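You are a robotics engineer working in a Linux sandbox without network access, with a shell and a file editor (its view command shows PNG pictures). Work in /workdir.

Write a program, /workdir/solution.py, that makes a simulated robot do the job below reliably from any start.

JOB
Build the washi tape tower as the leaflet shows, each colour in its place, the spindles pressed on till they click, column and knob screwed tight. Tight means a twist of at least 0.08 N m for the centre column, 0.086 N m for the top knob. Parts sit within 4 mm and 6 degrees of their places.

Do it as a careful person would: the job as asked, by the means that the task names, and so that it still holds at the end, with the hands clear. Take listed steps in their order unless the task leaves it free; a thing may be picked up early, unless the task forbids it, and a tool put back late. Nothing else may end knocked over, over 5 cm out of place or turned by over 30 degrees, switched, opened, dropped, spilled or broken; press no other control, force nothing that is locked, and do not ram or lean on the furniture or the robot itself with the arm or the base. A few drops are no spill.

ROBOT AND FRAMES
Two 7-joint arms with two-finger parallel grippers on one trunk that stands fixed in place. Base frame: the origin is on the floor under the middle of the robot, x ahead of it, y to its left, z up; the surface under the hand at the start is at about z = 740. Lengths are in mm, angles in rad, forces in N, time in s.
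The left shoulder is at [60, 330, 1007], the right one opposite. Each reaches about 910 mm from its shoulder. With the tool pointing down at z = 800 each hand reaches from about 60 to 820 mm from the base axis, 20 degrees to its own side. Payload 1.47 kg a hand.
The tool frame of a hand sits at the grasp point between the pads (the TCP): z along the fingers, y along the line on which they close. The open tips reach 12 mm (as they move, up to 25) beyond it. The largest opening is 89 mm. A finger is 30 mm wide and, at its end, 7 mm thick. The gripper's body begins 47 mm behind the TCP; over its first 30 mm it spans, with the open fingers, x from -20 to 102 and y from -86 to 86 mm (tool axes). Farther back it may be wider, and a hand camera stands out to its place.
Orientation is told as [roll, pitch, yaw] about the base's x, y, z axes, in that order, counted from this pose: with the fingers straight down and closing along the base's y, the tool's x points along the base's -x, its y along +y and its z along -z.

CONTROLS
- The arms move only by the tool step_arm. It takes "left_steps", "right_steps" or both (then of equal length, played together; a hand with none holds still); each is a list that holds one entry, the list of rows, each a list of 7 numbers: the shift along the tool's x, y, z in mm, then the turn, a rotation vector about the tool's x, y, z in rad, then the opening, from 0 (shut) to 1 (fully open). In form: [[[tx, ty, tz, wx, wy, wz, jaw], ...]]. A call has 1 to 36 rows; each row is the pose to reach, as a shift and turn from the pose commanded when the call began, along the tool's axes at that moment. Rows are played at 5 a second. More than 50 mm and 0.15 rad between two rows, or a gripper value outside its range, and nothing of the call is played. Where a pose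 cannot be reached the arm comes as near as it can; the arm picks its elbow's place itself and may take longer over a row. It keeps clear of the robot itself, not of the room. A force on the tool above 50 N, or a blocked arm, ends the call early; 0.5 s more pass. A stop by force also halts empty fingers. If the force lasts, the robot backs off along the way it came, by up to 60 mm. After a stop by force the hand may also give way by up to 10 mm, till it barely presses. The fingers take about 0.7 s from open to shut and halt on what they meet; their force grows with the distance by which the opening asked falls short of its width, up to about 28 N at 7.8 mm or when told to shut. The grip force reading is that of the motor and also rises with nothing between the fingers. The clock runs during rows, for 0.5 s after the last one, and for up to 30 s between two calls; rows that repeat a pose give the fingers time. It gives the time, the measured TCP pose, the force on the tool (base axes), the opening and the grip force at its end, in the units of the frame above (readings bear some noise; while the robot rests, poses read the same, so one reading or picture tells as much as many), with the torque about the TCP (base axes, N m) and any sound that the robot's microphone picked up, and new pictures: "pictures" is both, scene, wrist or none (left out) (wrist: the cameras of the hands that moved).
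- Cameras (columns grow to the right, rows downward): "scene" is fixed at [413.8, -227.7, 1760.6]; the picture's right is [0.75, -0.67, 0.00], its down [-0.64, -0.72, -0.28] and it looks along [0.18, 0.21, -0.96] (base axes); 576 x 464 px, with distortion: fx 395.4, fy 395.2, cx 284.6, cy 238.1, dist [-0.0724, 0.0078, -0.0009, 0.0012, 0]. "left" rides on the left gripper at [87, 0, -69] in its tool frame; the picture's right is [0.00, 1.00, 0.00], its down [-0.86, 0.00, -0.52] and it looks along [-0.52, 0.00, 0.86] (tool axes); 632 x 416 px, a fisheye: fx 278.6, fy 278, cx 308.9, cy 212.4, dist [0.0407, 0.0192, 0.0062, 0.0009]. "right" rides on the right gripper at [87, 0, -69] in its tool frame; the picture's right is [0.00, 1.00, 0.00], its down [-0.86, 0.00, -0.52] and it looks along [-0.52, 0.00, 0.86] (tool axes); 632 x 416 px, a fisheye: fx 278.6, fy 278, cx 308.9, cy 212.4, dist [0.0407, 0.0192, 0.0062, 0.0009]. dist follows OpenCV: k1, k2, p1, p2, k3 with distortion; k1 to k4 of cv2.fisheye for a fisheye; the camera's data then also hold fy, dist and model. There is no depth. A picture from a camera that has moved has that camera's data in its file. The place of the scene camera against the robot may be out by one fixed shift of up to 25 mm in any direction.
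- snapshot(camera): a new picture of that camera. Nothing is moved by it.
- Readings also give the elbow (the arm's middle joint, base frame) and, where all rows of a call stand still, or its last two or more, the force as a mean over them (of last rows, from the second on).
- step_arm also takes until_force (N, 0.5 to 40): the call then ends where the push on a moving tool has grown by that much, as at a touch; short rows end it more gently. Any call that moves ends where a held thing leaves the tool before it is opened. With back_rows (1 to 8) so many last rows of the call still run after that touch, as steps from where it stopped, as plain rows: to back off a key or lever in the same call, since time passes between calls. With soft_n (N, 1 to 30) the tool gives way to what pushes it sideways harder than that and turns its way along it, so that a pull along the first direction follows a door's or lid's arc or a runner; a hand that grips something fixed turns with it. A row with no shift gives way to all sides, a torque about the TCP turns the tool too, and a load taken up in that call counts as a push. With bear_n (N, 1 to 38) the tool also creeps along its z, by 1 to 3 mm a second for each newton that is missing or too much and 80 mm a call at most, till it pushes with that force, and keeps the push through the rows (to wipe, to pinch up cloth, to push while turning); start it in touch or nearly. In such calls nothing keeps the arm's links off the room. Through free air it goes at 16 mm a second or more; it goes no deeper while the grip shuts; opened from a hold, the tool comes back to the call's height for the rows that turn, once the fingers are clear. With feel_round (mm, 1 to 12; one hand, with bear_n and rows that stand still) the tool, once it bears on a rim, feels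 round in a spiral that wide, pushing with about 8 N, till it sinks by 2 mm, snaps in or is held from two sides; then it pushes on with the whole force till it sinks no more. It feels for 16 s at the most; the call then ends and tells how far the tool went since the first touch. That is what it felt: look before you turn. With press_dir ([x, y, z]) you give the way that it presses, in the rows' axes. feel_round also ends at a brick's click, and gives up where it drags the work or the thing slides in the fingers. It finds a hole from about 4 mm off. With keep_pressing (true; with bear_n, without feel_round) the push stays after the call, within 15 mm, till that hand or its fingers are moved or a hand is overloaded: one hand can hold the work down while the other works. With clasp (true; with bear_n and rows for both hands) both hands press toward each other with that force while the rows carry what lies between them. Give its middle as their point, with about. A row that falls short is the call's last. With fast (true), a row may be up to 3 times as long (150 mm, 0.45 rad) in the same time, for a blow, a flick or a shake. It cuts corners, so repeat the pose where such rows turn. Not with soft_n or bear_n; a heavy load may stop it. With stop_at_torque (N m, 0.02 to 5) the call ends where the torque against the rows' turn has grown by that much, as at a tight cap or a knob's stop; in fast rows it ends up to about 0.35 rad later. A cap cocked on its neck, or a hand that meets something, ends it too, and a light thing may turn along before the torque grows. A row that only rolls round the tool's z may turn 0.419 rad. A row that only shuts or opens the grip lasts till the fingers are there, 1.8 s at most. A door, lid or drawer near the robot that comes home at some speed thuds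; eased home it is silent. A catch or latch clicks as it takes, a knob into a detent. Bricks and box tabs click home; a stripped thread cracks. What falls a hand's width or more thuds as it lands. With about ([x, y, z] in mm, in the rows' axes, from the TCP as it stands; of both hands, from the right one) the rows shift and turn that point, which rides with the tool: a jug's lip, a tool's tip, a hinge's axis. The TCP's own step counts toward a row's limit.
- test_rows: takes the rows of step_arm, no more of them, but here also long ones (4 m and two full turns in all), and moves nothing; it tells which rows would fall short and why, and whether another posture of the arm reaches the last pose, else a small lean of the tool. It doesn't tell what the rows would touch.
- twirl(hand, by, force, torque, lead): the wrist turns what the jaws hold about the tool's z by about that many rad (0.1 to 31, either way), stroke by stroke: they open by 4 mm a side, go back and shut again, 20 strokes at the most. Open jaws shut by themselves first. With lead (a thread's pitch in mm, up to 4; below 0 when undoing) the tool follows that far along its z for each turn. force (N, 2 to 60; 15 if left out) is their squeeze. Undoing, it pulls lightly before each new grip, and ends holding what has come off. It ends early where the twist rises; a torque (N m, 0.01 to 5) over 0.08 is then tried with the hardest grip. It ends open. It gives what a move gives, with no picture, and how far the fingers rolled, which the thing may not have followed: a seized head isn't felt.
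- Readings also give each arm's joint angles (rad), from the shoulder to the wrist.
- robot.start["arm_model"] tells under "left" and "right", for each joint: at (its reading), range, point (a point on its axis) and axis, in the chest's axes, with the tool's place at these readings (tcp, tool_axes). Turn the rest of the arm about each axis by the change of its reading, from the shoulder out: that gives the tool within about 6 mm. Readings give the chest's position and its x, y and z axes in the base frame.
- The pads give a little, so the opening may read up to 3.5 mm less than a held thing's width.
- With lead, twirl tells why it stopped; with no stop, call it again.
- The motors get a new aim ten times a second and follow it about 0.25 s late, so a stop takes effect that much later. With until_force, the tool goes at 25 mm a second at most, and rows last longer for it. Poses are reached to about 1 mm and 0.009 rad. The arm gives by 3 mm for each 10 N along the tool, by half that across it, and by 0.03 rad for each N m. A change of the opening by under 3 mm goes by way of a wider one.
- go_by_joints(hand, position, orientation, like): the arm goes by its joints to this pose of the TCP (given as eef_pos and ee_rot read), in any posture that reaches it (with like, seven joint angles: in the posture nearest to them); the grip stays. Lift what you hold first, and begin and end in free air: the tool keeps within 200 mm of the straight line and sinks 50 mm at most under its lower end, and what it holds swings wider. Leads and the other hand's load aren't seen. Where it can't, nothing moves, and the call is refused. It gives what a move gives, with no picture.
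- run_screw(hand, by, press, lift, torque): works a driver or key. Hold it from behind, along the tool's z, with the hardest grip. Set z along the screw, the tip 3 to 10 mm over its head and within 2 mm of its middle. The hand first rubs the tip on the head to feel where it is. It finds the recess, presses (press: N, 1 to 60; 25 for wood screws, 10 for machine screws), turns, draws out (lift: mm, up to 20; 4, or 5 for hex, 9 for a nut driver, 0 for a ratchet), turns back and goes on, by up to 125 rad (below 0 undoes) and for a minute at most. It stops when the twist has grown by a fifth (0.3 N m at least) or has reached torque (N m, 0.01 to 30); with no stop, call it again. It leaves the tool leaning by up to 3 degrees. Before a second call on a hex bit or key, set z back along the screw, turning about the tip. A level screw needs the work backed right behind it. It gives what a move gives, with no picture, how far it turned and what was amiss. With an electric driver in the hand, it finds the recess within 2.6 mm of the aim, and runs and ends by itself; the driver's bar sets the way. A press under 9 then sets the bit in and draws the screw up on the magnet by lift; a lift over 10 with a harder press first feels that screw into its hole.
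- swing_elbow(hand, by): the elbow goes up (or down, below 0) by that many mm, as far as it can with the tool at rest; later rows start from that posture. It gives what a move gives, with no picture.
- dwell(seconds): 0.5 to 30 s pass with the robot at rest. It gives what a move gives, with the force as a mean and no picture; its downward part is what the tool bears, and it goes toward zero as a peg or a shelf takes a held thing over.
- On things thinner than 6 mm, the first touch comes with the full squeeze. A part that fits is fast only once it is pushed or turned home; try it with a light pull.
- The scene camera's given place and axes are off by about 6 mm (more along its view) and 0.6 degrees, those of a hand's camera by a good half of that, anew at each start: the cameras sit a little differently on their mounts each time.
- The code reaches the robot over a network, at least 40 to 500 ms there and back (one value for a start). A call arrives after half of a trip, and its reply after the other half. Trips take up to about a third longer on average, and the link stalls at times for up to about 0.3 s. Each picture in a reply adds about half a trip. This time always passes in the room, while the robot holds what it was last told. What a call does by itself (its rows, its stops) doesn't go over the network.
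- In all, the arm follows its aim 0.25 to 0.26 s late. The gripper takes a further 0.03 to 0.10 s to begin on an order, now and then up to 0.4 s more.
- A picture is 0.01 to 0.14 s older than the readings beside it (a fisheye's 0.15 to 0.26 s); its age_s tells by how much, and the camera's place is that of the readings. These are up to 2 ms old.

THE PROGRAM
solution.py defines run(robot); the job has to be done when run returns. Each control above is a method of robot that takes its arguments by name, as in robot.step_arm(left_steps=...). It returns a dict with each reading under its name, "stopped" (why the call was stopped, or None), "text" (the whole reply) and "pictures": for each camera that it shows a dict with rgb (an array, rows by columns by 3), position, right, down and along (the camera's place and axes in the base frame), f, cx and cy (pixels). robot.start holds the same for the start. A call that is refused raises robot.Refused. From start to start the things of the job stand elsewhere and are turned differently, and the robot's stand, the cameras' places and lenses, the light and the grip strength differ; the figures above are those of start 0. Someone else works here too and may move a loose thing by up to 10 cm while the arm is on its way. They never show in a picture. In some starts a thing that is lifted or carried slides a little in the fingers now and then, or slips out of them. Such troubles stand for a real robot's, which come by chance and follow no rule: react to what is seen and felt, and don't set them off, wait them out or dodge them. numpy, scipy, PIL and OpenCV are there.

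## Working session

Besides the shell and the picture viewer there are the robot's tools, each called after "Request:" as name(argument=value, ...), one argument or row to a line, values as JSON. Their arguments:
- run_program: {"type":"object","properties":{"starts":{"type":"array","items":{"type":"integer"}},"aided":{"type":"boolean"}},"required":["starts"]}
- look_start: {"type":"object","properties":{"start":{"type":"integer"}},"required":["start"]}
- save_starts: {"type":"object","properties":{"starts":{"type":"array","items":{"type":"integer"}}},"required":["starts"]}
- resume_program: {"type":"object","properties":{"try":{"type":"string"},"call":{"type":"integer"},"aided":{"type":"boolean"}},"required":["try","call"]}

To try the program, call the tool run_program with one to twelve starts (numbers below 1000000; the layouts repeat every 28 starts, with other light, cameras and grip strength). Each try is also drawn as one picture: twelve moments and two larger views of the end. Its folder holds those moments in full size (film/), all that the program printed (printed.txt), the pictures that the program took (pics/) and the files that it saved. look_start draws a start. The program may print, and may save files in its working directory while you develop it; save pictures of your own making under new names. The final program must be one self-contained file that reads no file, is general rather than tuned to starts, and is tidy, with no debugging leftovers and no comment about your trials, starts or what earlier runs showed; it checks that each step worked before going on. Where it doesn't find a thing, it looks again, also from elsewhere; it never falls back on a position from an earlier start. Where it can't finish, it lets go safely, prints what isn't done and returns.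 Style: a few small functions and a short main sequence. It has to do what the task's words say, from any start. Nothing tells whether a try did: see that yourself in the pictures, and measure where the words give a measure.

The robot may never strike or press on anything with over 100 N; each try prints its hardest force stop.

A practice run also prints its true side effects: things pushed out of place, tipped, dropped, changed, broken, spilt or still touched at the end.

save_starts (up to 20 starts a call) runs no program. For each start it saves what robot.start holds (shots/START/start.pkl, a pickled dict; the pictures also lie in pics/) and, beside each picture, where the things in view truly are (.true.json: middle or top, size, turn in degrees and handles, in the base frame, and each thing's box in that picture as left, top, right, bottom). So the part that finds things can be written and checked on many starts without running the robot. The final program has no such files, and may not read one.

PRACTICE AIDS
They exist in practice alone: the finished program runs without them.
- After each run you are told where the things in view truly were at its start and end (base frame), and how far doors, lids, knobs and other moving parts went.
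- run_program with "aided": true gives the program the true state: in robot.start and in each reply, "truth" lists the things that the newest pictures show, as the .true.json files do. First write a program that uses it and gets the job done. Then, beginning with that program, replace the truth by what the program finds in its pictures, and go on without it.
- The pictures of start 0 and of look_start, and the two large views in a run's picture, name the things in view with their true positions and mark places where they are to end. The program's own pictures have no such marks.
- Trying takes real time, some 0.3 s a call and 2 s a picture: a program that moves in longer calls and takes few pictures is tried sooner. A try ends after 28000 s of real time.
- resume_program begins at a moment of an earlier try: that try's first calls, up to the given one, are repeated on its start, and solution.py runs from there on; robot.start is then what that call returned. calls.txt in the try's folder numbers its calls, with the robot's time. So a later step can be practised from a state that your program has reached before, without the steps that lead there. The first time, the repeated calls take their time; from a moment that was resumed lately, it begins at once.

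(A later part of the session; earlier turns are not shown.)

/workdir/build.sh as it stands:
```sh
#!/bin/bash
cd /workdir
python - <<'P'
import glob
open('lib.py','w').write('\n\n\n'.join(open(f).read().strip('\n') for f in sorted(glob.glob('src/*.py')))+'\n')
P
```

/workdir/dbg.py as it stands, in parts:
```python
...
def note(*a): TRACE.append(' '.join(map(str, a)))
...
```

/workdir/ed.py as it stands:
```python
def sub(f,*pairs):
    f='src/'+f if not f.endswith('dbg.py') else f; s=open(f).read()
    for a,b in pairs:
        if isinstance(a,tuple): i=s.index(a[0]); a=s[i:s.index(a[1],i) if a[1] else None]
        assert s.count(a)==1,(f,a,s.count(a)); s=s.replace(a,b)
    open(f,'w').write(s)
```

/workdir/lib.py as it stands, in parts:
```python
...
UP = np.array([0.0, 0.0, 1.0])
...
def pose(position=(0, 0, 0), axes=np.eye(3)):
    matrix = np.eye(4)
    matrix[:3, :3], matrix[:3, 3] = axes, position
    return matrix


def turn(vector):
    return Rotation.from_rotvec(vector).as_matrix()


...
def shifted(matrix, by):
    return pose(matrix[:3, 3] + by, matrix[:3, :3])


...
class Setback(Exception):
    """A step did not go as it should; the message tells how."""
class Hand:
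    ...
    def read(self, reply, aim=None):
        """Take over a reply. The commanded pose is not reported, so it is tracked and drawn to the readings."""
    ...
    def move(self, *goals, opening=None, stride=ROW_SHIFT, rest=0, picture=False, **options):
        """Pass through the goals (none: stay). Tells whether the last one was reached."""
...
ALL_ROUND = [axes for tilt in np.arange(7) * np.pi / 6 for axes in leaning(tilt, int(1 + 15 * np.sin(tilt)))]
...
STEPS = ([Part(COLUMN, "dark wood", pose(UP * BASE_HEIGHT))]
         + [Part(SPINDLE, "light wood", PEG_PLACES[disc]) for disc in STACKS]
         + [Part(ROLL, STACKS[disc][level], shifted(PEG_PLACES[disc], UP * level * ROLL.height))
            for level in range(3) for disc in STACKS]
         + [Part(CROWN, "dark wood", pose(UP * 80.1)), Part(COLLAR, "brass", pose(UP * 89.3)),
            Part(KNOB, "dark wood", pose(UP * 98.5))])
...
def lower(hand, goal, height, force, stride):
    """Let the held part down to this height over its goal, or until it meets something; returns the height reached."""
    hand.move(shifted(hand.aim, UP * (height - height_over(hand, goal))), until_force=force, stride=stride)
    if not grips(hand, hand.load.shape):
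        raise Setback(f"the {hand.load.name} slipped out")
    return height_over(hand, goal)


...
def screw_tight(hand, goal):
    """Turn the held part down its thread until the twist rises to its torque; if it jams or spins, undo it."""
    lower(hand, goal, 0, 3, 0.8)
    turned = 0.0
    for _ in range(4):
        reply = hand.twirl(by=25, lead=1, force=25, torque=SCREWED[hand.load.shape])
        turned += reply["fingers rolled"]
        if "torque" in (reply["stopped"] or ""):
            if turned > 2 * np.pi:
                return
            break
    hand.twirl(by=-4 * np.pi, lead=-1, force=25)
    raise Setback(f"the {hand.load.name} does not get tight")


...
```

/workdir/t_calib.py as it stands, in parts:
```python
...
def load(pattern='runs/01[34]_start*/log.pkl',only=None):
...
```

```bash
cd /workdir && python - <<'E'
from ed import sub
sub('70_act.py',
 ('''    lower(hand, goal, 0, 3, 0.8)
    turned = 0.0
''','''    if lower(hand, goal, -2, 3, 0.8) < 0.5:
        raise Setback(f"the {hand.load.name} has missed its thread")
    turned = 0.0
'''))
E
cat > inj.py <<'E'

# ---- development only: injected faults
_DONE = set()
def _once(k):
    if k in _DONE: return False
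    _DONE.add(k); note('!! INJECT', k); return True
def _move_base(bench, x, y, a):
    old = bench.base; bench.base = shifted(old, (x, y, 0)) @ pose(axes=turn(UP * np.radians(a))); return bench.base @ np.linalg.inv(old)
_line_up = line_up
def line_up(bench, hand, step, goal):
    k = STEPS.index(step)
    if k == 2 and _once('base before spindle'): goal = _move_base(bench, -60, 70, -25) @ goal
    goal = _line_up(bench, hand, step, goal)
    if k == 0 and _once('base during column'): goal = _move_base(bench, -45, -30, 15) @ goal
    if k == 7 and _once('base during pink'): goal = _move_base(bench, -30, 50, 0) @ goal
    if k == 15 and _once('base during knob'): goal = _move_base(bench, -50, 20, 10) @ goal
    if k in (8, 11, 14) and _once(f'drop {step.name}'):
        if k == 11: hand.move(shifted(hand.aim, (-14, 25, 0)))
        if k == 14: hand.move(shifted(hand.aim, (6, 8, 0)))
        hand.move(opening=hand.width + 8); hand.move(opening=0); raise Setback('injected drop')
    return goal
E
./build.sh && cat lib.py dbg.py inj.py > solution.py && python -c "import ast;ast.parse(open('solution.py').read())"
```

```text
(no output)
```

Request:
run_program(
  starts=[25,26,27,24],
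  aided=true,
)

```text
start 25: the program ran to its end; ended at 2244 s after 893 calls; force stops 0; side effects: none; picture: runs/023_start25/film.png
truly, at the start (base frame, mm): tower base middle [632.0, -39.0, 767.0], turned -90.0 degrees; new washi roll middle [420.0, 181.0, 747.0], turned 164.0 degrees; new washi roll middle [740.0, 278.0, 752.0], turned 31.0 degrees; new washi roll middle [415.0, -29.0, 747.0], turned -66.0 degrees; new washi roll middle [557.0, 201.0, 756.0], turned -102.0 degrees; new washi roll middle [620.0, 272.0, 753.0], turned 174.0 degrees; new washi roll middle [769.0, -144.0, 756.0], turned -154.0 degrees; new washi roll middle [754.0, 3.0, 756.0], turned -164.0 degrees; new washi roll middle [424.0, 75.0, 747.0], turned -171.0 degrees; new washi roll middle [689.0, 152.0, 756.0], turned 132.0 degrees; three-armed crown middle [685.0, -244.0, 753.0], turned -90.0 degrees; brass collar middle [518.0, -285.0, 753.0], turned 124.0 degrees; centre column middle [620.0, 75.0, 790.0], turned 113.0 degrees; tape spindle middle [438.0, -129.0, 774.0], turned 6.0 degrees; tape spindle middle [603.0, -281.0, 782.0], turned -15.0 degrees; tape spindle middle [516.0, 58.0, 782.0], turned -31.0 degrees
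truly, at the end (base frame, mm): tower base middle [632.0, -39.0, 767.0], turned -90.0 degrees; new washi roll middle [420.0, 181.0, 747.0], turned 164.0 degrees; new washi roll middle [657.0, 6.0, 780.0], turned 7.0 degrees; new washi roll middle [657.0, 6.0, 795.0], turned -83.0 degrees; new washi roll middle [582.0, -38.0, 780.0], turned -109.0 degrees; new washi roll middle [581.0, -39.0, 795.0], turned 109.0 degrees; new washi roll middle [582.0, -38.0, 810.0], turned -170.0 degrees; new washi roll middle [657.0, -83.0, 780.0], turned -105.0 degrees; new washi roll middle [657.0, -82.0, 795.0], turned -102.0 degrees; new washi roll middle [656.0, -82.0, 810.0], turned 87.0 degrees; three-armed crown middle [620.0, -38.0, 833.0], turned -90.0 degrees; brass collar middle [649.0, -10.0, 842.0], turned 152.0 degrees; centre column middle [632.0, -39.0, 814.0], turned 163.0 degrees; tape spindle middle [657.0, -82.0, 806.0], turned -25.0 degrees; tape spindle middle [582.0, -39.0, 806.0], turned 12.0 degrees; tape spindle middle [657.0, 5.0, 806.0], turned -49.0 degrees
14 built; 41 setbacks

start 26: the program ran to its end; ended at 2252 s after 678 calls; force stops 0; side effects: none; picture: runs/023_start26/film.png
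truly, at the start (base frame, mm): tower base middle [632.0, 11.0, 767.0], turned -90.0 degrees; new washi roll middle [381.0, 207.0, 747.0], turned 96.0 degrees; new washi roll middle [829.0, 339.0, 747.0], turned 65.0 degrees; new washi roll middle [527.0, 392.0, 747.0], turned -41.0 degrees; new washi roll middle [726.0, 237.0, 756.0], turned 110.0 degrees; new washi roll middle [563.0, 166.0, 756.0], turned 151.0 degrees; new washi roll middle [558.0, 245.0, 756.0], turned -28.0 degrees; new washi roll middle [573.0, -119.0, 756.0], turned -78.0 degrees; new washi roll middle [387.0, 143.0, 747.0], turned -97.0 degrees; new washi roll middle [641.0, 152.0, 756.0], turned 144.0 degrees; three-armed crown middle [685.0, -194.0, 753.0], turned -90.0 degrees; brass collar middle [495.0, 154.0, 753.0], turned 130.0 degrees; centre column middle [471.0, -228.0, 790.0], turned 122.0 degrees; tape spindle middle [314.0, -113.0, 774.0], turned -17.0 degrees; tape spindle middle [409.0, -222.0, 774.0], turned 140.0 degrees; tape spindle middle [776.0, -201.0, 782.0], turned 38.0 degrees
truly, at the end (base frame, mm): tower base middle [632.0, 13.0, 767.0], turned -91.0 degrees; new washi roll middle [658.0, 55.0, 780.0], turned 43.0 degrees; new washi roll middle [829.0, 339.0, 747.0], turned 65.0 degrees; new washi roll middle [527.0, 392.0, 747.0], turned -41.0 degrees; new washi roll middle [581.0, 14.0, 780.0], turned 90.0 degrees; new washi roll middle [563.0, 166.0, 756.0], turned 151.0 degrees; new washi roll middle [558.0, 245.0, 756.0], turned -28.0 degrees; new washi roll middle [656.0, -32.0, 780.0], turned -157.0 degrees; new washi roll middle [628.0, 14.0, 780.0], turned -105.0 degrees; new washi roll middle [641.0, 152.0, 756.0], turned 145.0 degrees; three-armed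 crown middle [685.0, -194.0, 753.0], turned -90.0 degrees; brass collar middle [495.0, 154.0, 753.0], turned 130.0 degrees; centre column middle [632.0, 13.0, 814.0], turned -162.0 degrees; tape spindle middle [658.0, 55.0, 806.0], turned -62.0 degrees; tape spindle middle [582.0, 14.0, 806.0], turned -100.0 degrees; tape spindle middle [656.0, -31.0, 806.0], turned 3.0 degrees
7 built; 29 setbacks

start 27: the program ran to its end; ended at 2235 s after 662 calls; force stops 0; side effects: none; picture: runs/023_start27/film.png
truly, at the start (base frame, mm): tower base middle [632.0, 11.0, 767.0], turned -90.0 degrees; new washi roll middle [368.0, 77.0, 747.0], turned -137.0 degrees; new washi roll middle [877.0, 265.0, 747.0], turned 111.0 degrees; new washi roll middle [486.0, 123.0, 756.0], turned 7.0 degrees; new washi roll middle [641.0, 238.0, 756.0], turned -116.0 degrees; new washi roll middle [570.0, 406.0, 747.0], turned -138.0 degrees; new washi roll middle [738.0, 362.0, 747.0], turned -55.0 degrees; new washi roll middle [415.0, -103.0, 747.0], turned -26.0 degrees; new washi roll middle [706.0, 146.0, 756.0], turned -159.0 degrees; new washi roll middle [444.0, 257.0, 752.0], turned 4.0 degrees; three-armed crown middle [727.0, -202.0, 753.0], turned -169.0 degrees; brass collar middle [477.0, 199.0, 753.0], turned -40.0 degrees; centre column middle [708.0, -298.0, 781.0], turned 141.0 degrees; tape spindle middle [570.0, -126.0, 782.0], turned 18.0 degrees; tape spindle middle [435.0, 32.0, 774.0], turned -18.0 degrees; tape spindle middle [759.0, 17.0, 782.0], turned 75.0 degrees
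truly, at the end (base frame, mm): tower base middle [632.0, 12.0, 767.0], turned -91.0 degrees; new washi roll middle [658.0, 56.0, 780.0], turned -45.0 degrees; new washi roll middle [877.0, 265.0, 747.0], turned 111.0 degrees; new washi roll middle [486.0, 123.0, 756.0], turned 7.0 degrees; new washi roll middle [583.0, 14.0, 780.0], turned -128.0 degrees; new washi roll middle [570.0, 406.0, 747.0], turned -138.0 degrees; new washi roll middle [738.0, 362.0, 747.0], turned -55.0 degrees; new washi roll middle [656.0, -32.0, 780.0], turned -44.0 degrees; new washi roll middle [628.0, 14.0, 780.0], turned 180.0 degrees; new washi roll middle [443.0, 257.0, 752.0], turned 4.0 degrees; three-armed crown middle [727.0, -202.0, 753.0], turned -169.0 degrees; brass collar middle [477.0, 199.0, 753.0], turned -40.0 degrees; centre column middle [632.0, 12.0, 814.0], turned -132.0 degrees; tape spindle middle [582.0, 13.0, 806.0], turned 119.0 degrees; tape spindle middle [658.0, 55.0, 806.0], turned 31.0 degrees; tape spindle middle [656.0, -32.0, 806.0], turned 134.0 degrees
7 built; 29 setbacks

start 24: the program ran to its end; ended at 2318 s after 677 calls; force stops 0; side effects: none; picture: runs/023_start24/film.png
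truly, at the start (base frame, mm): tower base middle [682.0, 61.0, 767.0], turned -90.0 degrees; new washi roll middle [637.0, 375.0, 752.0], turned -85.0 degrees; new washi roll middle [817.0, 157.0, 756.0], turned -82.0 degrees; new washi roll middle [517.0, 375.0, 752.0], turned 63.0 degrees; new washi roll middle [847.0, 411.0, 747.0], turned -86.0 degrees; new washi roll middle [616.0, 223.0, 756.0], turned -118.0 degrees; new washi roll middle [757.0, 179.0, 756.0], turned 180.0 degrees; new washi roll middle [517.0, 265.0, 756.0], turned 164.0 degrees; new washi roll middle [542.0, -118.0, 756.0], turned -49.0 degrees; new washi roll middle [736.0, 429.0, 747.0], turned 66.0 degrees; three-armed crown middle [755.0, -307.0, 744.0], turned 62.0 degrees; brass collar middle [538.0, 147.0, 753.0], turned 169.0 degrees; centre column middle [794.0, 74.0, 790.0], turned 166.0 degrees; tape spindle middle [660.0, -61.0, 782.0], turned 112.0 degrees; tape spindle middle [613.0, -151.0, 782.0], turned 0.0 degrees; tape spindle middle [465.0, 52.0, 774.0], turned 126.0 degrees
truly, at the end (base frame, mm): tower base middle [683.0, 62.0, 767.0], turned -90.0 degrees; new washi roll middle [707.0, 105.0, 780.0], turned -115.0 degrees; new washi roll middle [817.0, 157.0, 756.0], turned -82.0 degrees; new washi roll middle [517.0, 376.0, 752.0], turned 63.0 degrees; new washi roll middle [633.0, 62.0, 780.0], turned -108.0 degrees; new washi roll middle [616.0, 223.0, 756.0], turned -118.0 degrees; new washi roll middle [757.0, 179.0, 756.0], turned 180.0 degrees; new washi roll middle [708.0, 20.0, 780.0], turned -83.0 degrees; new washi roll middle [679.0, 64.0, 780.0], turned -40.0 degrees; new washi roll middle [736.0, 429.0, 747.0], turned 66.0 degrees; three-armed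 crown middle [755.0, -307.0, 744.0], turned 62.0 degrees; brass collar middle [538.0, 147.0, 753.0], turned 169.0 degrees; centre column middle [683.0, 62.0, 814.0], turned -97.0 degrees; tape spindle middle [708.0, 19.0, 806.0], turned 116.0 degrees; tape spindle middle [707.0, 105.0, 807.0], turned 73.0 degrees; tape spindle middle [633.0, 62.0, 806.0], turned -164.0 degrees
7 built; 29 setbacks
```

```bash
cd /workdir
grep -v '^      #' runs/023_start25/trace.txt | cut -c1-210 | sed -n 1,110p
```

```text
 calib right su0.88 [-3.1 -2.   4.1] [632.  -38.7]
 calib left su0.84 [ 1.4 -0.4  3.7] [632.1 -38.9]
 found 16 of 16 v0 knob[ 471. -190.]q0.64t0
STEP column #27 cpu40
 pick #29 v14 column l [620.  75. 790.] q0.57 d0.7 err[-0.3  0.3  0.3] tilt0/0 lean0
  load #34 v15 column w17.6 su0.78/0.78/0.78 d[ 0.2  0.1 -0. ] r0.0 err[0.  0.4 0. ] tilt0/0
  tower su0.90 d[-0.1  0.1] r0.0 err[0.  0.2 0. ] tilt0/0
!! INJECT base during column
   low #37 column [ 0.5 -0.1  4. ] F3 
   low #38 column [-0.  -0.1 -0.6] F3 
!! Trying again: the column has missed its thread.
  tower su0.08 d[0. 0.] r0.0 err[-45.  -29.8   0. ] tilt0/0
  tower su0.87 d[44.8 30.1] r-15.1 err[-0.2  0.3 -0. ] tilt0/0
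 found 1 of 2 v16 purple roll[754.   3.]q0.50t0
  load #47 v19 column w17.6 su0.80/0.81/0.82 d[-0.  0. -0.] r0.0 err[-0.5 -0.2 -0.6] tilt0/0
  tower su0.87 d[ 0.1 -0.1] r0.0 err[-0.1  0.2 -0. ] tilt0/0
   low #53 column [-0.5 -0.2  4.6] F3 
   low #54 column [-0.1  0.1  2.7] F3 stop
STEP spindle #57 cpu44
 pick #61 v20 spindle r [ 438. -129.  774.] q0.63 d0.4 err[-0.2 -0.5 -0.4] tilt0/0 lean0
  load #66 v21 spindle w27.7 su0.87/0.87/0.88 d[ 0. -0. -0.] r0.0 err[-0.5  0.1  0.3] tilt0/0
  tower su0.74 d[-0.   0.2] r-0.0 err[-0.2  0.3 -0. ] tilt0/0
   low #69 spindle [0.4 0.1 4.7] F3 
   low #70 spindle [ 0.   0.1 -0.3] F12 
STEP spindle #72 cpu45
 pick #75 v22 spindle r [ 603. -281.  783.] q0.71 d0.2 err[0.  0.3 0.6] tilt0/0 lean0
!! INJECT base before spindle
  load #80 v23 spindle w27.0 su0.86/0.87/0.87 d[-0.3  0.1 -0. ] r0.0 err[-0.2  0.   0.2] tilt0/0
  tower su0.11 d[0. 0.] r0.0 err[-60.2  70.3  -0. ] tilt0/0
!! Trying again: the tower is not where it was.
  tower su0.09 d[0. 0.] r0.0 err[-60.2  70.3  -0. ] tilt0/0
  tower su0.70 d[ 60.1 -70.1] r25.1 err[-0.   0.3  0. ] tilt0/0
 found 3 of 4 v24 spindle[516.  59.]q0.61t0 pink roll[424.  76.]q0.57t0 yellow roll[415. -29.]q0.43t0
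  load #89 v27 spindle w27.0 su0.75/0.75/0.75 d[ 0. -0. -0.] r-0.0 err[-0.5 -0.1  0.2] tilt0/0
  tower su0.86 d[-0.1 -0.1] r-0.2 err[-0.2  0.2 -0. ] tilt0/0
   low #95 spindle [0.1 0.3 4.5] F3 
   low #96 spindle [ 0.4  0.2 -0.5] F12 
STEP spindle #98 cpu52
 pick #100 v28 spindle r [516.  58. 783.] q0.60 d0.7 err[-0.3  0.1  0.5] tilt0/0 lean0
  load #106 v29 spindle w27.4 su0.65/0.66/0.66 d[-0.1  0.1 -0. ] r0.0 err[-0.7 -0.2  0.2] tilt0/0
  tower su0.62 d[-0.2  0.1] r0.1 err[-0.4  0.3 -0. ] tilt0/0
   low #112 spindle [-0.2  0.1  4.2] F3 
   low #113 spindle [ 0.   0.4 -0.5] F12 
STEP purple roll #115 cpu54
 pick #117 v30 purple roll r [754.   3. 756.] q0.65 d0.5 err[-0.2  0.4  0.5] tilt0/0 lean23
  load #125 v31 purple roll w43.5 su0.68/0.69/0.69 d[ 0.  0. -0.] r-0.0 err[ 0.3 -0.5 -0.3] tilt0/0
  tower su0.79 d[ 0.3 -0.4] r-0.0 err[-0.1 -0.1 -0. ] tilt0/0
   low #131 purple roll [-0.1  0.3 45.7] F3 
   low #132 purple roll [-0.3  0.1 -0.4] F4 
  seat #135 v32 purple roll r [657. -83. 780.] q0.47 d0.3 err[-0.1 -0.7  0.5] tilt0/0 lean23
STEP green roll #135 cpu55
 pick #140 v33 green roll l [557. 201. 756.] q0.51 d0.3 err[-0.1  0.3  0.5] tilt0/0 lean0
  load #145 v34 green roll w43.7 su0.70/0.75/0.78 d[-0.6  0.  -0. ] r-0.1 err[-0.1  0.6 -0.8] tilt0/0
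  tower su0.77 d[0.2 0.5] r-0.0 err[ 0.1  0.4 -0. ] tilt0/0
   low #148 green roll [ 0.3  0.3 46. ] F3 
   low #149 green roll [ 1.1 -0.4 -0.9] F4 
  seat #152 v35 green roll l [582. -38. 780.] q0.48 d0.8 err[-0.4  0.   0.5] tilt0/0 lean0
STEP red roll #152 cpu57
!! Trying again: the red roll is not to be seen.
  tower su0.75 d[-0.1 -0.1] r0.0 err[ 0.   0.3 -0.1] tilt0/0
 found 0 of 1 v36
  seat #162 v36 red roll r [657.   4. 780.] q0.14 d0.7 err[ 0.2 85.8  0.4] tilt0/0 lean11
  seat #162 v37 red roll r [659.   5. 780.] q0.44 d1.8 err[ 1.9 86.9  0.4] tilt0/0 lean11
STEP pink roll #162 cpu58
 pick #164 v39 pink roll r [423.  75. 747.] q0.70 d0.6 err[-0.7  0.1  0.5] tilt0/0 lean0
  load #170 v40 pink roll w42.7 su0.76/0.76/0.76 d[ 0.2 -0.  -0. ] r-0.1 err[-0.3  0.   0.1] tilt0/1
  tower su0.53 d[0.5 1.3] r-0.0 err[ 0.5  1.6 -0. ] tilt0/0
!! INJECT base during pink
   low #173 pink roll [-0.6 -0.1 40.8] F3 stop
   low #175 pink roll [ 0.7 -0.5 40.6] F3 stop
   low #177 pink roll [-0.8 -0.2 40.7] F3 stop
   low #179 pink roll [ 1.1  1.7 40.6] F3 stop
   low #182 pink roll [-0.7 -1.1 40.8] F3 stop
   low #184 pink roll [ 0.   1.5 40.4] F3 stop
   low #186 pink roll [-0.4 -0.9 40.6] F3 stop
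   low #188 pink roll [ 2.3 -0.4 40.5] F3 stop
   low #193 pink roll [ 0.8  1.1 40.7] F3 stop
   low #198 pink roll [-0.9  1.5 40.6] F3 stop
   low #200 pink roll [-1.9 -0.2 40.5] F3 stop
   low #205 pink roll [-1.2 -2.  40.7] F3 stop
   low #209 pink roll [ 0.8 -1.7 40.7] F3 stop
!! Trying again: the pink roll does not go on.
  tower su0.09 d[0. 0.] r0.0 err[-29.5  51.6  -0. ] tilt0/0
  tower su0.66 d[ 29.3 -51.2] r0.2 err[-0.1  0.3 -0. ] tilt0/0
 found 1 of 1 v41 blue roll[ 769. -144.]q0.59t0
  load #217 v44 pink roll w42.7 su0.76/0.79/0.80 d[ 0.1 -0.   0. ] r0.1 err[0.3 0.  0.2] tilt0/1
  tower su0.80 d[ 0.2 -0.2] r-0.1 err[ 0.   0.1 -0. ] tilt0/0
   low #220 pink roll [ 0.3  0.  30.9] F3 
   low #221 pink roll [ 0.1  0.2 -0.3] F4 
  seat #224 v45 pink roll r [657. -82. 795.] q0.52 d0.1 err[-0.1 -0.2  0.5] tilt0/0 lean0
STEP white roll #224 cpu62
 pick #229 v46 white roll l [620. 272. 753.] q0.73 d0.3 err[ 0.2 -0.  -0.4] tilt15/14 lean15
  load #235 v47 white roll w43.3 su0.64/0.68/0.68 d[-0.3  0.1 -0. ] r-0.0 err[ 0.4  0.4 -0.7] tilt0/1
  tower su0.61 d[-0.1  0.2] r0.0 err[-0.   0.3 -0. ] tilt0/0
!! INJECT drop white roll
!! Trying again: injected drop.
  tower su0.66 d[-0.1 -0.1] r-0.1 err[-0.1  0.2 -0.1] tilt0/0
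 found 0 of 1 v48
  seat #249 v48 white roll r [581. -39. 795.] q0.65 d0.9 err[ 0.2 -0.2  0.4] tilt0/0 lean12
STEP orange roll #249 cpu66
 pick #253 v51 orange roll l [741. 278. 752.] q0.60 d0.5 err[0.7 0.1 0.1] tilt13/12 lean13
  load #258 v52 orange roll w43.6 su0.62/0.64/0.64 d[-0.2  0.  -0. ] r-0.1 err[-0.2  0.6  0.4] tilt0/2
  tower su0.71 d[-0.   0.2] r0.1 err[-0.1  0.5 -0.1] tilt0/0
   low #262 orange roll [ 0.1  0.2 31.6] F3 
   low #263 orange roll [ 0.4  0.3 -2.9] F4 
  seat #266 v53 orange roll l [657.   5. 795.] q0.27 d0.2 err[ 0.7 -0.1 15.4] tilt0/0 lean0
!! Trying again: the orange roll is not to be seen on its seat.
  tower su0.69 d[-0.1 -0. ] r-0.0 err[-0.2  0.4 -0.1] tilt0/0
 found 0 of 1 v54
  seat #274 v54 orange roll l [656.   5. 795.] q0.34 d0.5 err[ 0.4 -0.2 15.4] tilt0/0 lean11
```

```bash
cd /workdir && wc -l src/*.py && cat build.sh
```

```text
   10 src/00_head.py
   50 src/10_geometry.py
  125 src/15_shapes.py
  163 src/20_hand.py
  116 src/30_view.py
   91 src/40_find.py
  142 src/45_parts.py
  178 src/50_bench.py
  162 src/60_plan.py
  223 src/70_act.py
   55 src/80_main.py
 1315 total
#!/bin/bash
cd /workdir
python - <<'P'
import glob
open('lib.py','w').write('\n\n\n'.join(open(f).read().strip('\n') for f in sorted(glob.glob('src/*.py')))+'\n')
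P
```

```bash
cd /workdir && cat src/00_head.py src/10_geometry.py src/15_shapes.py src/20_hand.py
```

```text
"""Builds the washi tape tower with two arms, guided by the hand cameras and by touch."""
import contextlib
import functools
import itertools

import cv2
import numpy as np
from scipy import ndimage
from scipy.spatial.transform import Rotation

# ---------------------------------------------------------------- geometry

UP = np.array([0.0, 0.0, 1.0])
POINTING_DOWN = np.diag([-1.0, 1.0, -1.0])


def pose(position=(0, 0, 0), axes=np.eye(3)):
    matrix = np.eye(4)
    matrix[:3, :3], matrix[:3, 3] = axes, position
    return matrix


def turn(vector):
    return Rotation.from_rotvec(vector).as_matrix()


def turn_between(a, b):
    """Rotation vector of the shortest turn from direction a to direction b."""
    normal = np.cross(a, b)
    size = np.linalg.norm(normal)
    return normal / size * np.arctan2(size, a @ b) if size > 1e-9 else np.array([np.pi * (a @ b < 0), 0, 0])


def rotation_vector(axes):
    return Rotation.from_matrix(axes).as_rotvec()


def shifted(matrix, by):
    return pose(matrix[:3, 3] + by, matrix[:3, :3])


def apply(matrix, points):
    return np.asarray(points) @ matrix[:3, :3].T + matrix[:3, 3]


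def heading(angle):
    return np.stack([np.cos(angle), np.sin(angle), np.zeros_like(angle)], -1)


def wrap(angle, period=2 * np.pi):
    return (angle + period / 2) % period - period / 2


def unit(vectors):
    return vectors / np.maximum(np.linalg.norm(vectors, axis=-1, keepdims=True), 1e-9)


def tilt_of(matrix):
    return np.arccos(np.clip(matrix[2, 2], -1, 1))

# ---------------------------------------------------------------- shapes

THIRDS = np.arange(3) * 2 * np.pi / 3
PEG_CIRCLE = 50.0


def ring(count):
    return heading(np.arange(count) * 2 * np.pi / count)


def subdivided(corners, spacing):
    corners = np.asarray(corners, float)
    pieces = [np.linspace(a, b, int(np.linalg.norm(b - a) / spacing) + 1, endpoint=False)
              for a, b in zip(corners, corners[1:])]
    return np.vstack(pieces + [corners[-1:]])


class Shape:
    """A profile of (radius, height) corners swept round the z axis, or round three arms.

    Edges are rows of (point, direction, normal of one face, normal of the other face, length, sharpness).
    Marks are circles (x, y, height, radius) that show on an upper face.
    """

    def __init__(self, name, profile, around=36, arms=0.0, marks=(), crease=0.5):
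        self.name, (self.radius, self.height) = name, np.max(profile, axis=0)
        self.arms, self.crease, self.middle = arms, crease, UP * self.height / 2
        self.section = np.zeros((400, 400), np.uint8)
        cv2.fillPoly(self.section, [np.int32(np.multiply(profile, 4))], 1)
        self.section = cv2.erode(self.section, np.ones((5, 5), np.uint8))
        self.section[:2] = 0
        spine, outward = self.three_arms() if arms else (np.zeros((around, 3)), ring(around))
        steps = subdivided(profile, 4.0)
        grid = spine + steps[:, None, :1] * outward + steps[:, None, 1:] * UP
        rise, sweep = np.diff(grid, axis=0), np.roll(grid, -1, axis=1) - grid
        along = np.broadcast_to(np.cross(UP, outward), rise.shape)
        normals = unit(np.cross(along, rise))
        self.skin, self.normals = (grid[:-1] + rise / 2).reshape(-1, 3), normals.reshape(-1, 3)
        self.corners = grid.reshape(-1, 3)
        self.reach = np.linalg.norm(self.corners - self.middle, axis=1).max()
        self.edges = np.vstack([
            self.edge_rows(grid[1:-1], along[1:], normals[:-1], normals[1:], sweep[1:-1]),
            self.edge_rows(grid[:-1] + rise / 2, rise, normals, np.roll(normals, -1, axis=1), rise * (not arms))]
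            + [self.mark(*mark) for mark in marks])

    def three_arms(self):
        side = np.linspace(0.6 * self.radius, self.arms, 12)
        spine = np.r_[side, [self.arms] * 11, side[::-1]]
        angle = np.r_[[-1] * 11, np.linspace(-1, 1, 13), [1] * 11] * np.pi / 2
        return (np.vstack([spine[:, None] * heading(arm) for arm in THIRDS]),
                np.vstack([heading(arm + angle) for arm in THIRDS]))

    def edge_rows(self, point, direction, first, second, span):
        rows = np.concatenate([point, unit(direction), first, second, np.linalg.norm(span, axis=-1, keepdims=True),
                               np.sum(first * second, -1, keepdims=True) < self.crease], -1).reshape(-1, 14)
        return rows[rows[:, 12] > 0.1]

    def mark(self, x, y, height, radius):
        outward = ring(int(12 + radius))
        rows = self.edge_rows([x, y, height] + radius * outward, np.cross(UP, outward), 0 * outward + UP,
                              0 * outward + UP, outward * radius * 2 * np.pi / len(outward))
        rows[:, 13] = 1
        return rows

    def contains(self, points):
        x, y, z = np.moveaxis(points, -1, 0)
        radius = np.hypot(x, y)
        if self.arms:
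            angle = wrap(np.arctan2(y, x), THIRDS[1])
            radius = np.hypot(np.maximum(radius * np.cos(angle) - self.arms, 0), radius * np.sin(angle))
        return self.section[np.clip(4 * z, 0, 399).astype(int), np.minimum(4 * radius, 399).astype(int)] > 0

    def outline(self, eye):
        """The edges that face an eye at this place."""
        sight = eye - self.edges[:, :3]
        first, second = (np.einsum("ij,ij->i", sight, self.edges[:, k:k + 3]) > 0 for k in (6, 9))
        return self.edges[(first != second) | (first & (self.edges[:, 13] > 0))]


BASE_HEIGHT = 24.0
BASE = Shape("base", [(70, 6), (81.8, 6), (81.8, 22.5), (80.7, BASE_HEIGHT), (0, BASE_HEIGHT)], around=120,
             marks=[(*PEG_CIRCLE * heading(angle)[:2], BASE_HEIGHT, 25.8) for angle in THIRDS])
PEG_PLACES = {disc: pose(PEG_CIRCLE * heading(angle) + UP * BASE_HEIGHT)
              for disc, angle in zip(("green", "purple", "red"), THIRDS)}
PEG = Shape("peg", [(3.8, 0), (3.8, 10), (2.3, 12), (0, 12)], around=16)
COLUMN = Shape("column", [(0, 0), (11, 0), (11, 3), (9, 10), (9, 56.2), (3, 56.2), (3, 82.6), (0, 82.6)], around=24)
SPINDLE = Shape("spindle", [(0, 0), (13.9, 0), (13.9, 52), (11.5, 56), (4.4, 56), (4.4, 65.2), (3, 67.1), (0, 67.1)])
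ROLL = Shape("roll", [(15.6, 7), (15.6, 0), (21.5, 0), (21.5, 15), (15.6, 15), (15.6, 7)])
CROWN = Shape("crown", [(0, 0), (13, 0), (13, 9.2), (0, 9.2)], arms=PEG_CIRCLE,
              marks=[(0, 0, 9.2, 3.5)] + [(*PEG_CIRCLE * heading(angle)[:2], 9.2, 5) for angle in THIRDS])
COLLAR = Shape("collar", [(3.3, 4), (3.3, 0), (11.9, 0), (11.9, 9.2), (3.3, 9.2), (3.3, 4)])
KNOB = Shape("knob", [(0, 12), (3.3, 12), (3.3, 0), (9.8, 0), (9.8, 4.6), (14.5, 9), (14.5, 22.5), (12, 26), (0, 26)],
             crease=0.8)


def unhidden(points, eye, pieces):
    """Which points no piece (shape, pose) hides from the eye."""
    sight = unit(eye - points)[:, None] * (np.arange(1.3, 8.5, 0.3) ** 2)[:, None] + points[:, None]
    return ~np.any([shape.contains(apply(np.linalg.inv(place), sight)).any(axis=1) for shape, place in pieces], 0)


def box_points(xs, ys, zs, spacing):
    axes = [np.linspace(a, b, int(abs(b - a) / spacing) + 2) for a, b in (xs, ys, zs)]
    grid = np.stack(np.meshgrid(*axes, indexing="ij"), -1)
    shell = np.ones(grid.shape[:3], bool)
    shell[1:-1, 1:-1, 1:-1] = False
    return grid[shell]


def fingertip(opening):
    """How far the tips reach beyond the TCP at this opening."""
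    return np.sqrt(55.0 ** 2 - (opening / 2 - 9) ** 2) - 29.9


def finger_points(opening, spacing):
    pad, tip = opening / 2, fingertip(opening)
    boxes = [((-15, 15), (pad, pad + 7), (tip - 10, tip)), ((-16, 16), (pad, pad + 14), (tip - 45, tip - 10)),
             ((-17, 17), (pad, pad + 27), (tip - 58, tip - 45)), ((-20, 20), (pad / 2, pad + 41), (-80, tip - 58))]
    points = np.vstack([box_points(*box, spacing) for box in boxes])
    return np.vstack([points, points * [1, -1, 1]])


GRIPPER_BODY = np.vstack([box_points((-30, 30), (-52, 52), (-80, -47), 8), box_points((-57, 42), (-52, 52), (-150, -78), 12),
                          box_points((72, 99), (-18, 18), (-100, -66), 8), box_points((42, 116), (-20, 20), (-150, -88), 12),
                          box_points((-55, 55), (-55, 55), (-310, -150), 30)])

# ---------------------------------------------------------------- arms

FULL_OPENING = 88.9
UPPER_ARM, FOREARM, FOREARM_DROOP, WRIST_BACK, WRIST_SIDE = 298.0, 351.0, 0.22, 246.8, 76.0
PARKING = np.array([350.0, 370.0, 990.0])
ROW_SHIFT, ROW_TURN, MOST_ROWS = 45.0, 0.14, 36


class Setback(Exception):
    """A step did not go as it should; the message tells how."""


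class Hand:
    """One arm: moves to absolute tool poses and keeps its latest readings."""

    def __init__(self, robot, side):
        self.robot, self.side = robot, side
        self.sign = 1 if side == "left" else -1
        self.shoulder = np.add(robot.start["chest position"], robot.start["arm_model"][side]["point"][0])
        self.opening, self.load, self.white = FULL_OPENING, None, None
        self.read(robot.start)
        lens = robot.start["pictures"][side]
        axes = Rotation.from_matrix(np.column_stack([lens["right"], lens["down"], lens["along"]])).as_matrix()
        self.mount = np.linalg.inv(self.pose) @ pose(lens["position"], axes)

    def read(self, reply, aim=None):
        """Take over a reply. The commanded pose is not reported, so it is tracked and drawn to the readings."""
        axes = Rotation.from_euler("xyz", reply[self.side + "_ee_rot"]).as_matrix() @ POINTING_DOWN
        self.pose = pose(reply[self.side + "_eef_pos"], axes)
        self.width = reply[self.side + "_width"]
        self.joints = reply[self.side + "_joint angles"]
        self.reply = reply
        miss = np.zeros(3) if aim is None else (aim - self.pose)[:3, 3]
        self.arrived = (aim is not None and not reply["stopped"] and np.allclose(axes, aim[:3, :3], atol=0.04)
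                        and np.linalg.norm(miss) < 4 + 0.02 * np.linalg.norm((aim - self.aim)[:3, 3]))
        self.aim = shifted(self.pose, 0.6 * self.arrived * miss / max(np.linalg.norm(miss), 1))
        return reply

    def azimuth(self, position):
        return np.arctan2(position[1] - self.shoulder[1], position[0] - self.shoulder[0])

    def compose(self, position, lean, spin):
        """Tool pose from a lean (rotation vector) and a spin; at spin 0 the camera is on the far side."""
        return pose(position, turn(lean) @ turn(UP * (self.azimuth(position) + np.pi + spin)) @ POINTING_DOWN)

    def split(self, tool):
        lean = turn_between(-UP, tool[:3, 2])
        side = turn(-lean) @ tool[:3, 0]
        return tool[:3, 3], lean, wrap(np.arctan2(side[1], side[0]) - self.azimuth(tool[:3, 3]))

    def reaching_out(self, position, lean=0.0, spin=0.0):
        return self.compose(position, lean * heading(self.azimuth(position) - np.pi / 2), spin)

    def slack(self, tool):
        """How much farther the arm could stretch at this tool pose."""
        to_shoulder = self.shoulder - (tool[:3, 3] - WRIST_BACK * tool[:3, 2])
        along = to_shoulder @ tool[:3, 2]
        return UPPER_ARM + FOREARM - np.hypot(along, np.sqrt(to_shoulder @ to_shoulder - along ** 2) - WRIST_SIDE)

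    def path(self, goals, stride):
        """Rows of poses through the goals, spinning the way that stays within the last joint's range."""
        position, lean, spin = self.split(self.aim)
        joint = self.sign * self.joints[6]
        last = np.r_[position, lean, joint + wrap(spin - joint)]
        for goal in goals:
            position, lean, spin = self.split(goal)
            same_side = abs(wrap(spin - last[6])) < 0.3
            end = np.r_[position, lean, last[6] + wrap(spin - last[6]) if same_side else spin]
            change = end - last
            swing = np.linalg.norm(change[3:6]) + abs(change[6] + self.azimuth(end) - self.azimuth(last))
            count = int(max(np.linalg.norm(change[:3]) / stride, 1.15 * swing / ROW_TURN)) + 1
            for share in np.arange(1, count + 1) / count:
                point = last + share * change
                drift = (1 - share) * self.azimuth(last) + share * self.azimuth(end) - self.azimuth(point)
                yield self.compose(point[:3], point[3:6], point[6] + drift)
            last = end

    def move(self, *goals, opening=None, stride=ROW_SHIFT, rest=0, picture=False, **options):
        """Pass through the goals (none: stay). Tells whether the last one was reached."""
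        self.opening = self.opening if opening is None else min(opening, FULL_OPENING)
        todo = list(self.path(goals or [self.aim], stride))
        todo += [todo[-1]] * (4 if picture else rest)
        while todo:
            rows, back = [], np.linalg.inv(self.aim)
            while todo and len(rows) < MOST_ROWS and (not rows or np.linalg.norm(rows[-1][3:6]) < 2.9):
                aim = todo.pop(0)
                step = back @ aim
                rows.append([*map(float, np.r_[step[:3, 3], rotation_vector(step[:3, :3])]),
                             float(self.opening / FULL_OPENING)])
            self.read(self.robot.step_arm(**{self.side + "_steps": [rows]}, **options,
                                          pictures="wrist" if picture and not todo else "none"), aim)
            if not self.arrived:
                break
        return self.arrived

    def settle(self, *goals, point=(0, 0, 0), within=(0.45, 0.45, 1.5), **options):
        """Pass through the goals, then make up for what the joints' friction leaves over at a point of the tool."""
        self.move(*goals, **options)
        for tries_left in range(3, -1, -1):
            miss = apply(goals[-1], point) - apply(self.pose, point)
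            if self.reply["stopped"] or not tries_left or np.linalg.norm(miss / within) < 1:
                return not self.reply["stopped"] and np.linalg.norm(miss) < 4
            self.move(shifted(self.aim, 0.7 * miss), **options)

    def twirl(self, **options):
        return self.read(self.robot.twirl(hand=self.side, **options))

    def spin_to(self, spin):
        """Straighten up and spin in place. Going by the joints also brings a drifted elbow back upright."""
        position, lean, now = self.split(self.aim)
        outward = max(lean @ heading(self.azimuth(position) - np.pi / 2), 0)
        if np.linalg.norm(lean) - outward > 0.05:
            self.move(self.reaching_out(position, outward, now))
        goal = self.raised(self.reaching_out(position, outward, spin), 0)
        angles = Rotation.from_matrix(goal[:3, :3] @ POINTING_DOWN).as_euler("xyz")
        posture = np.array([-self.sign * self.azimuth(position), 0.2, 0, 1.8, 0, 1.0, self.sign * spin])
        with contextlib.suppress(self.robot.Refused):
            self.read(self.robot.go_by_joints(hand=self.side, position=goal[:3, 3].tolist(), orientation=angles.tolist(),
                                              like=posture.tolist()), goal)

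    def raised(self, tool, height):
        """The pose at this height above a tool pose, drawn in as far as the arm's length asks."""
        tool = shifted(tool, UP * max(height - tool[2, 3], 0))
        return shifted(tool, 1.3 * min(self.slack(tool) - 3, 0) * heading(self.azimuth(tool[:3, 3])))

    def travel(self, goal, height, **options):
        """Rise to this height, spin, and cross over to the point above the goal."""
        if self.aim[2, 3] < height - 3:
            self.move(self.raised(self.aim, height))
        spin = self.split(goal)[2]
        if abs(spin - self.split(self.aim)[2]) > 0.6 or abs(self.joints[2]) > 0.3:
            self.spin_to(spin)
        if not self.move(self.raised(goal, height), **options):
            raise Setback(f"the {self.side} hand did not get across")

    def look(self, goal=None, height=0.0, **options):
        """Travel above the goal (none: stay) and take a picture."""
        if goal is None:
            self.move(picture=True)
        else:
            self.travel(goal, height, picture=True, **options)
        return View(self.reply["pictures"][self.side], self)

    def park(self):
        self.travel(self.reaching_out(PARKING * [1, self.sign, 1]), 930)

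    def wrist_at(self, tool):
        """With the elbow up: about how far the wrist bends down at a tool pose, and the last joint's angle."""
        line = tool[:3, 3] - WRIST_BACK * tool[:3, 2] - self.shoulder
        length, hinge = np.linalg.norm(line) - 0.9 * WRIST_SIDE, unit(np.array([-line[1], line[0], 0]))
        droop = FOREARM_DROOP + np.arccos(min((length ** 2 + FOREARM ** 2 - UPPER_ARM ** 2) / (2 * length * FOREARM), 1))
        forearm = turn(droop * hinge) @ unit(line)
        return np.cross(hinge, forearm) @ tool[:3, 2], np.arctan2(forearm @ tool[:3, 1], forearm @ tool[:3, 0])

    def can_reach(self, tool):
        """Whether the arm gets to this pose and above it, clear of its joints' limits and of the other, parked hand."""
        ends = tool[:3, 3] - np.outer([0, WRIST_BACK], tool[:3, 2]) - PARKING * [1, -self.sign, 1]
        if (tool[2, 2] > -0.63 or self.slack(tool) < 8 or self.slack(shifted(tool, UP * (905 - tool[2, 3]))) < 4
                or np.hypot(ends[:, 0], ends[:, 1]).min() < 270):
            return False
        (bend, roll), spin = self.wrist_at(tool), self.split(tool)[2]
        return bend > 0.15 and abs(spin) < 2.7 and abs(spin + wrap(roll - spin)) < 2.65
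```

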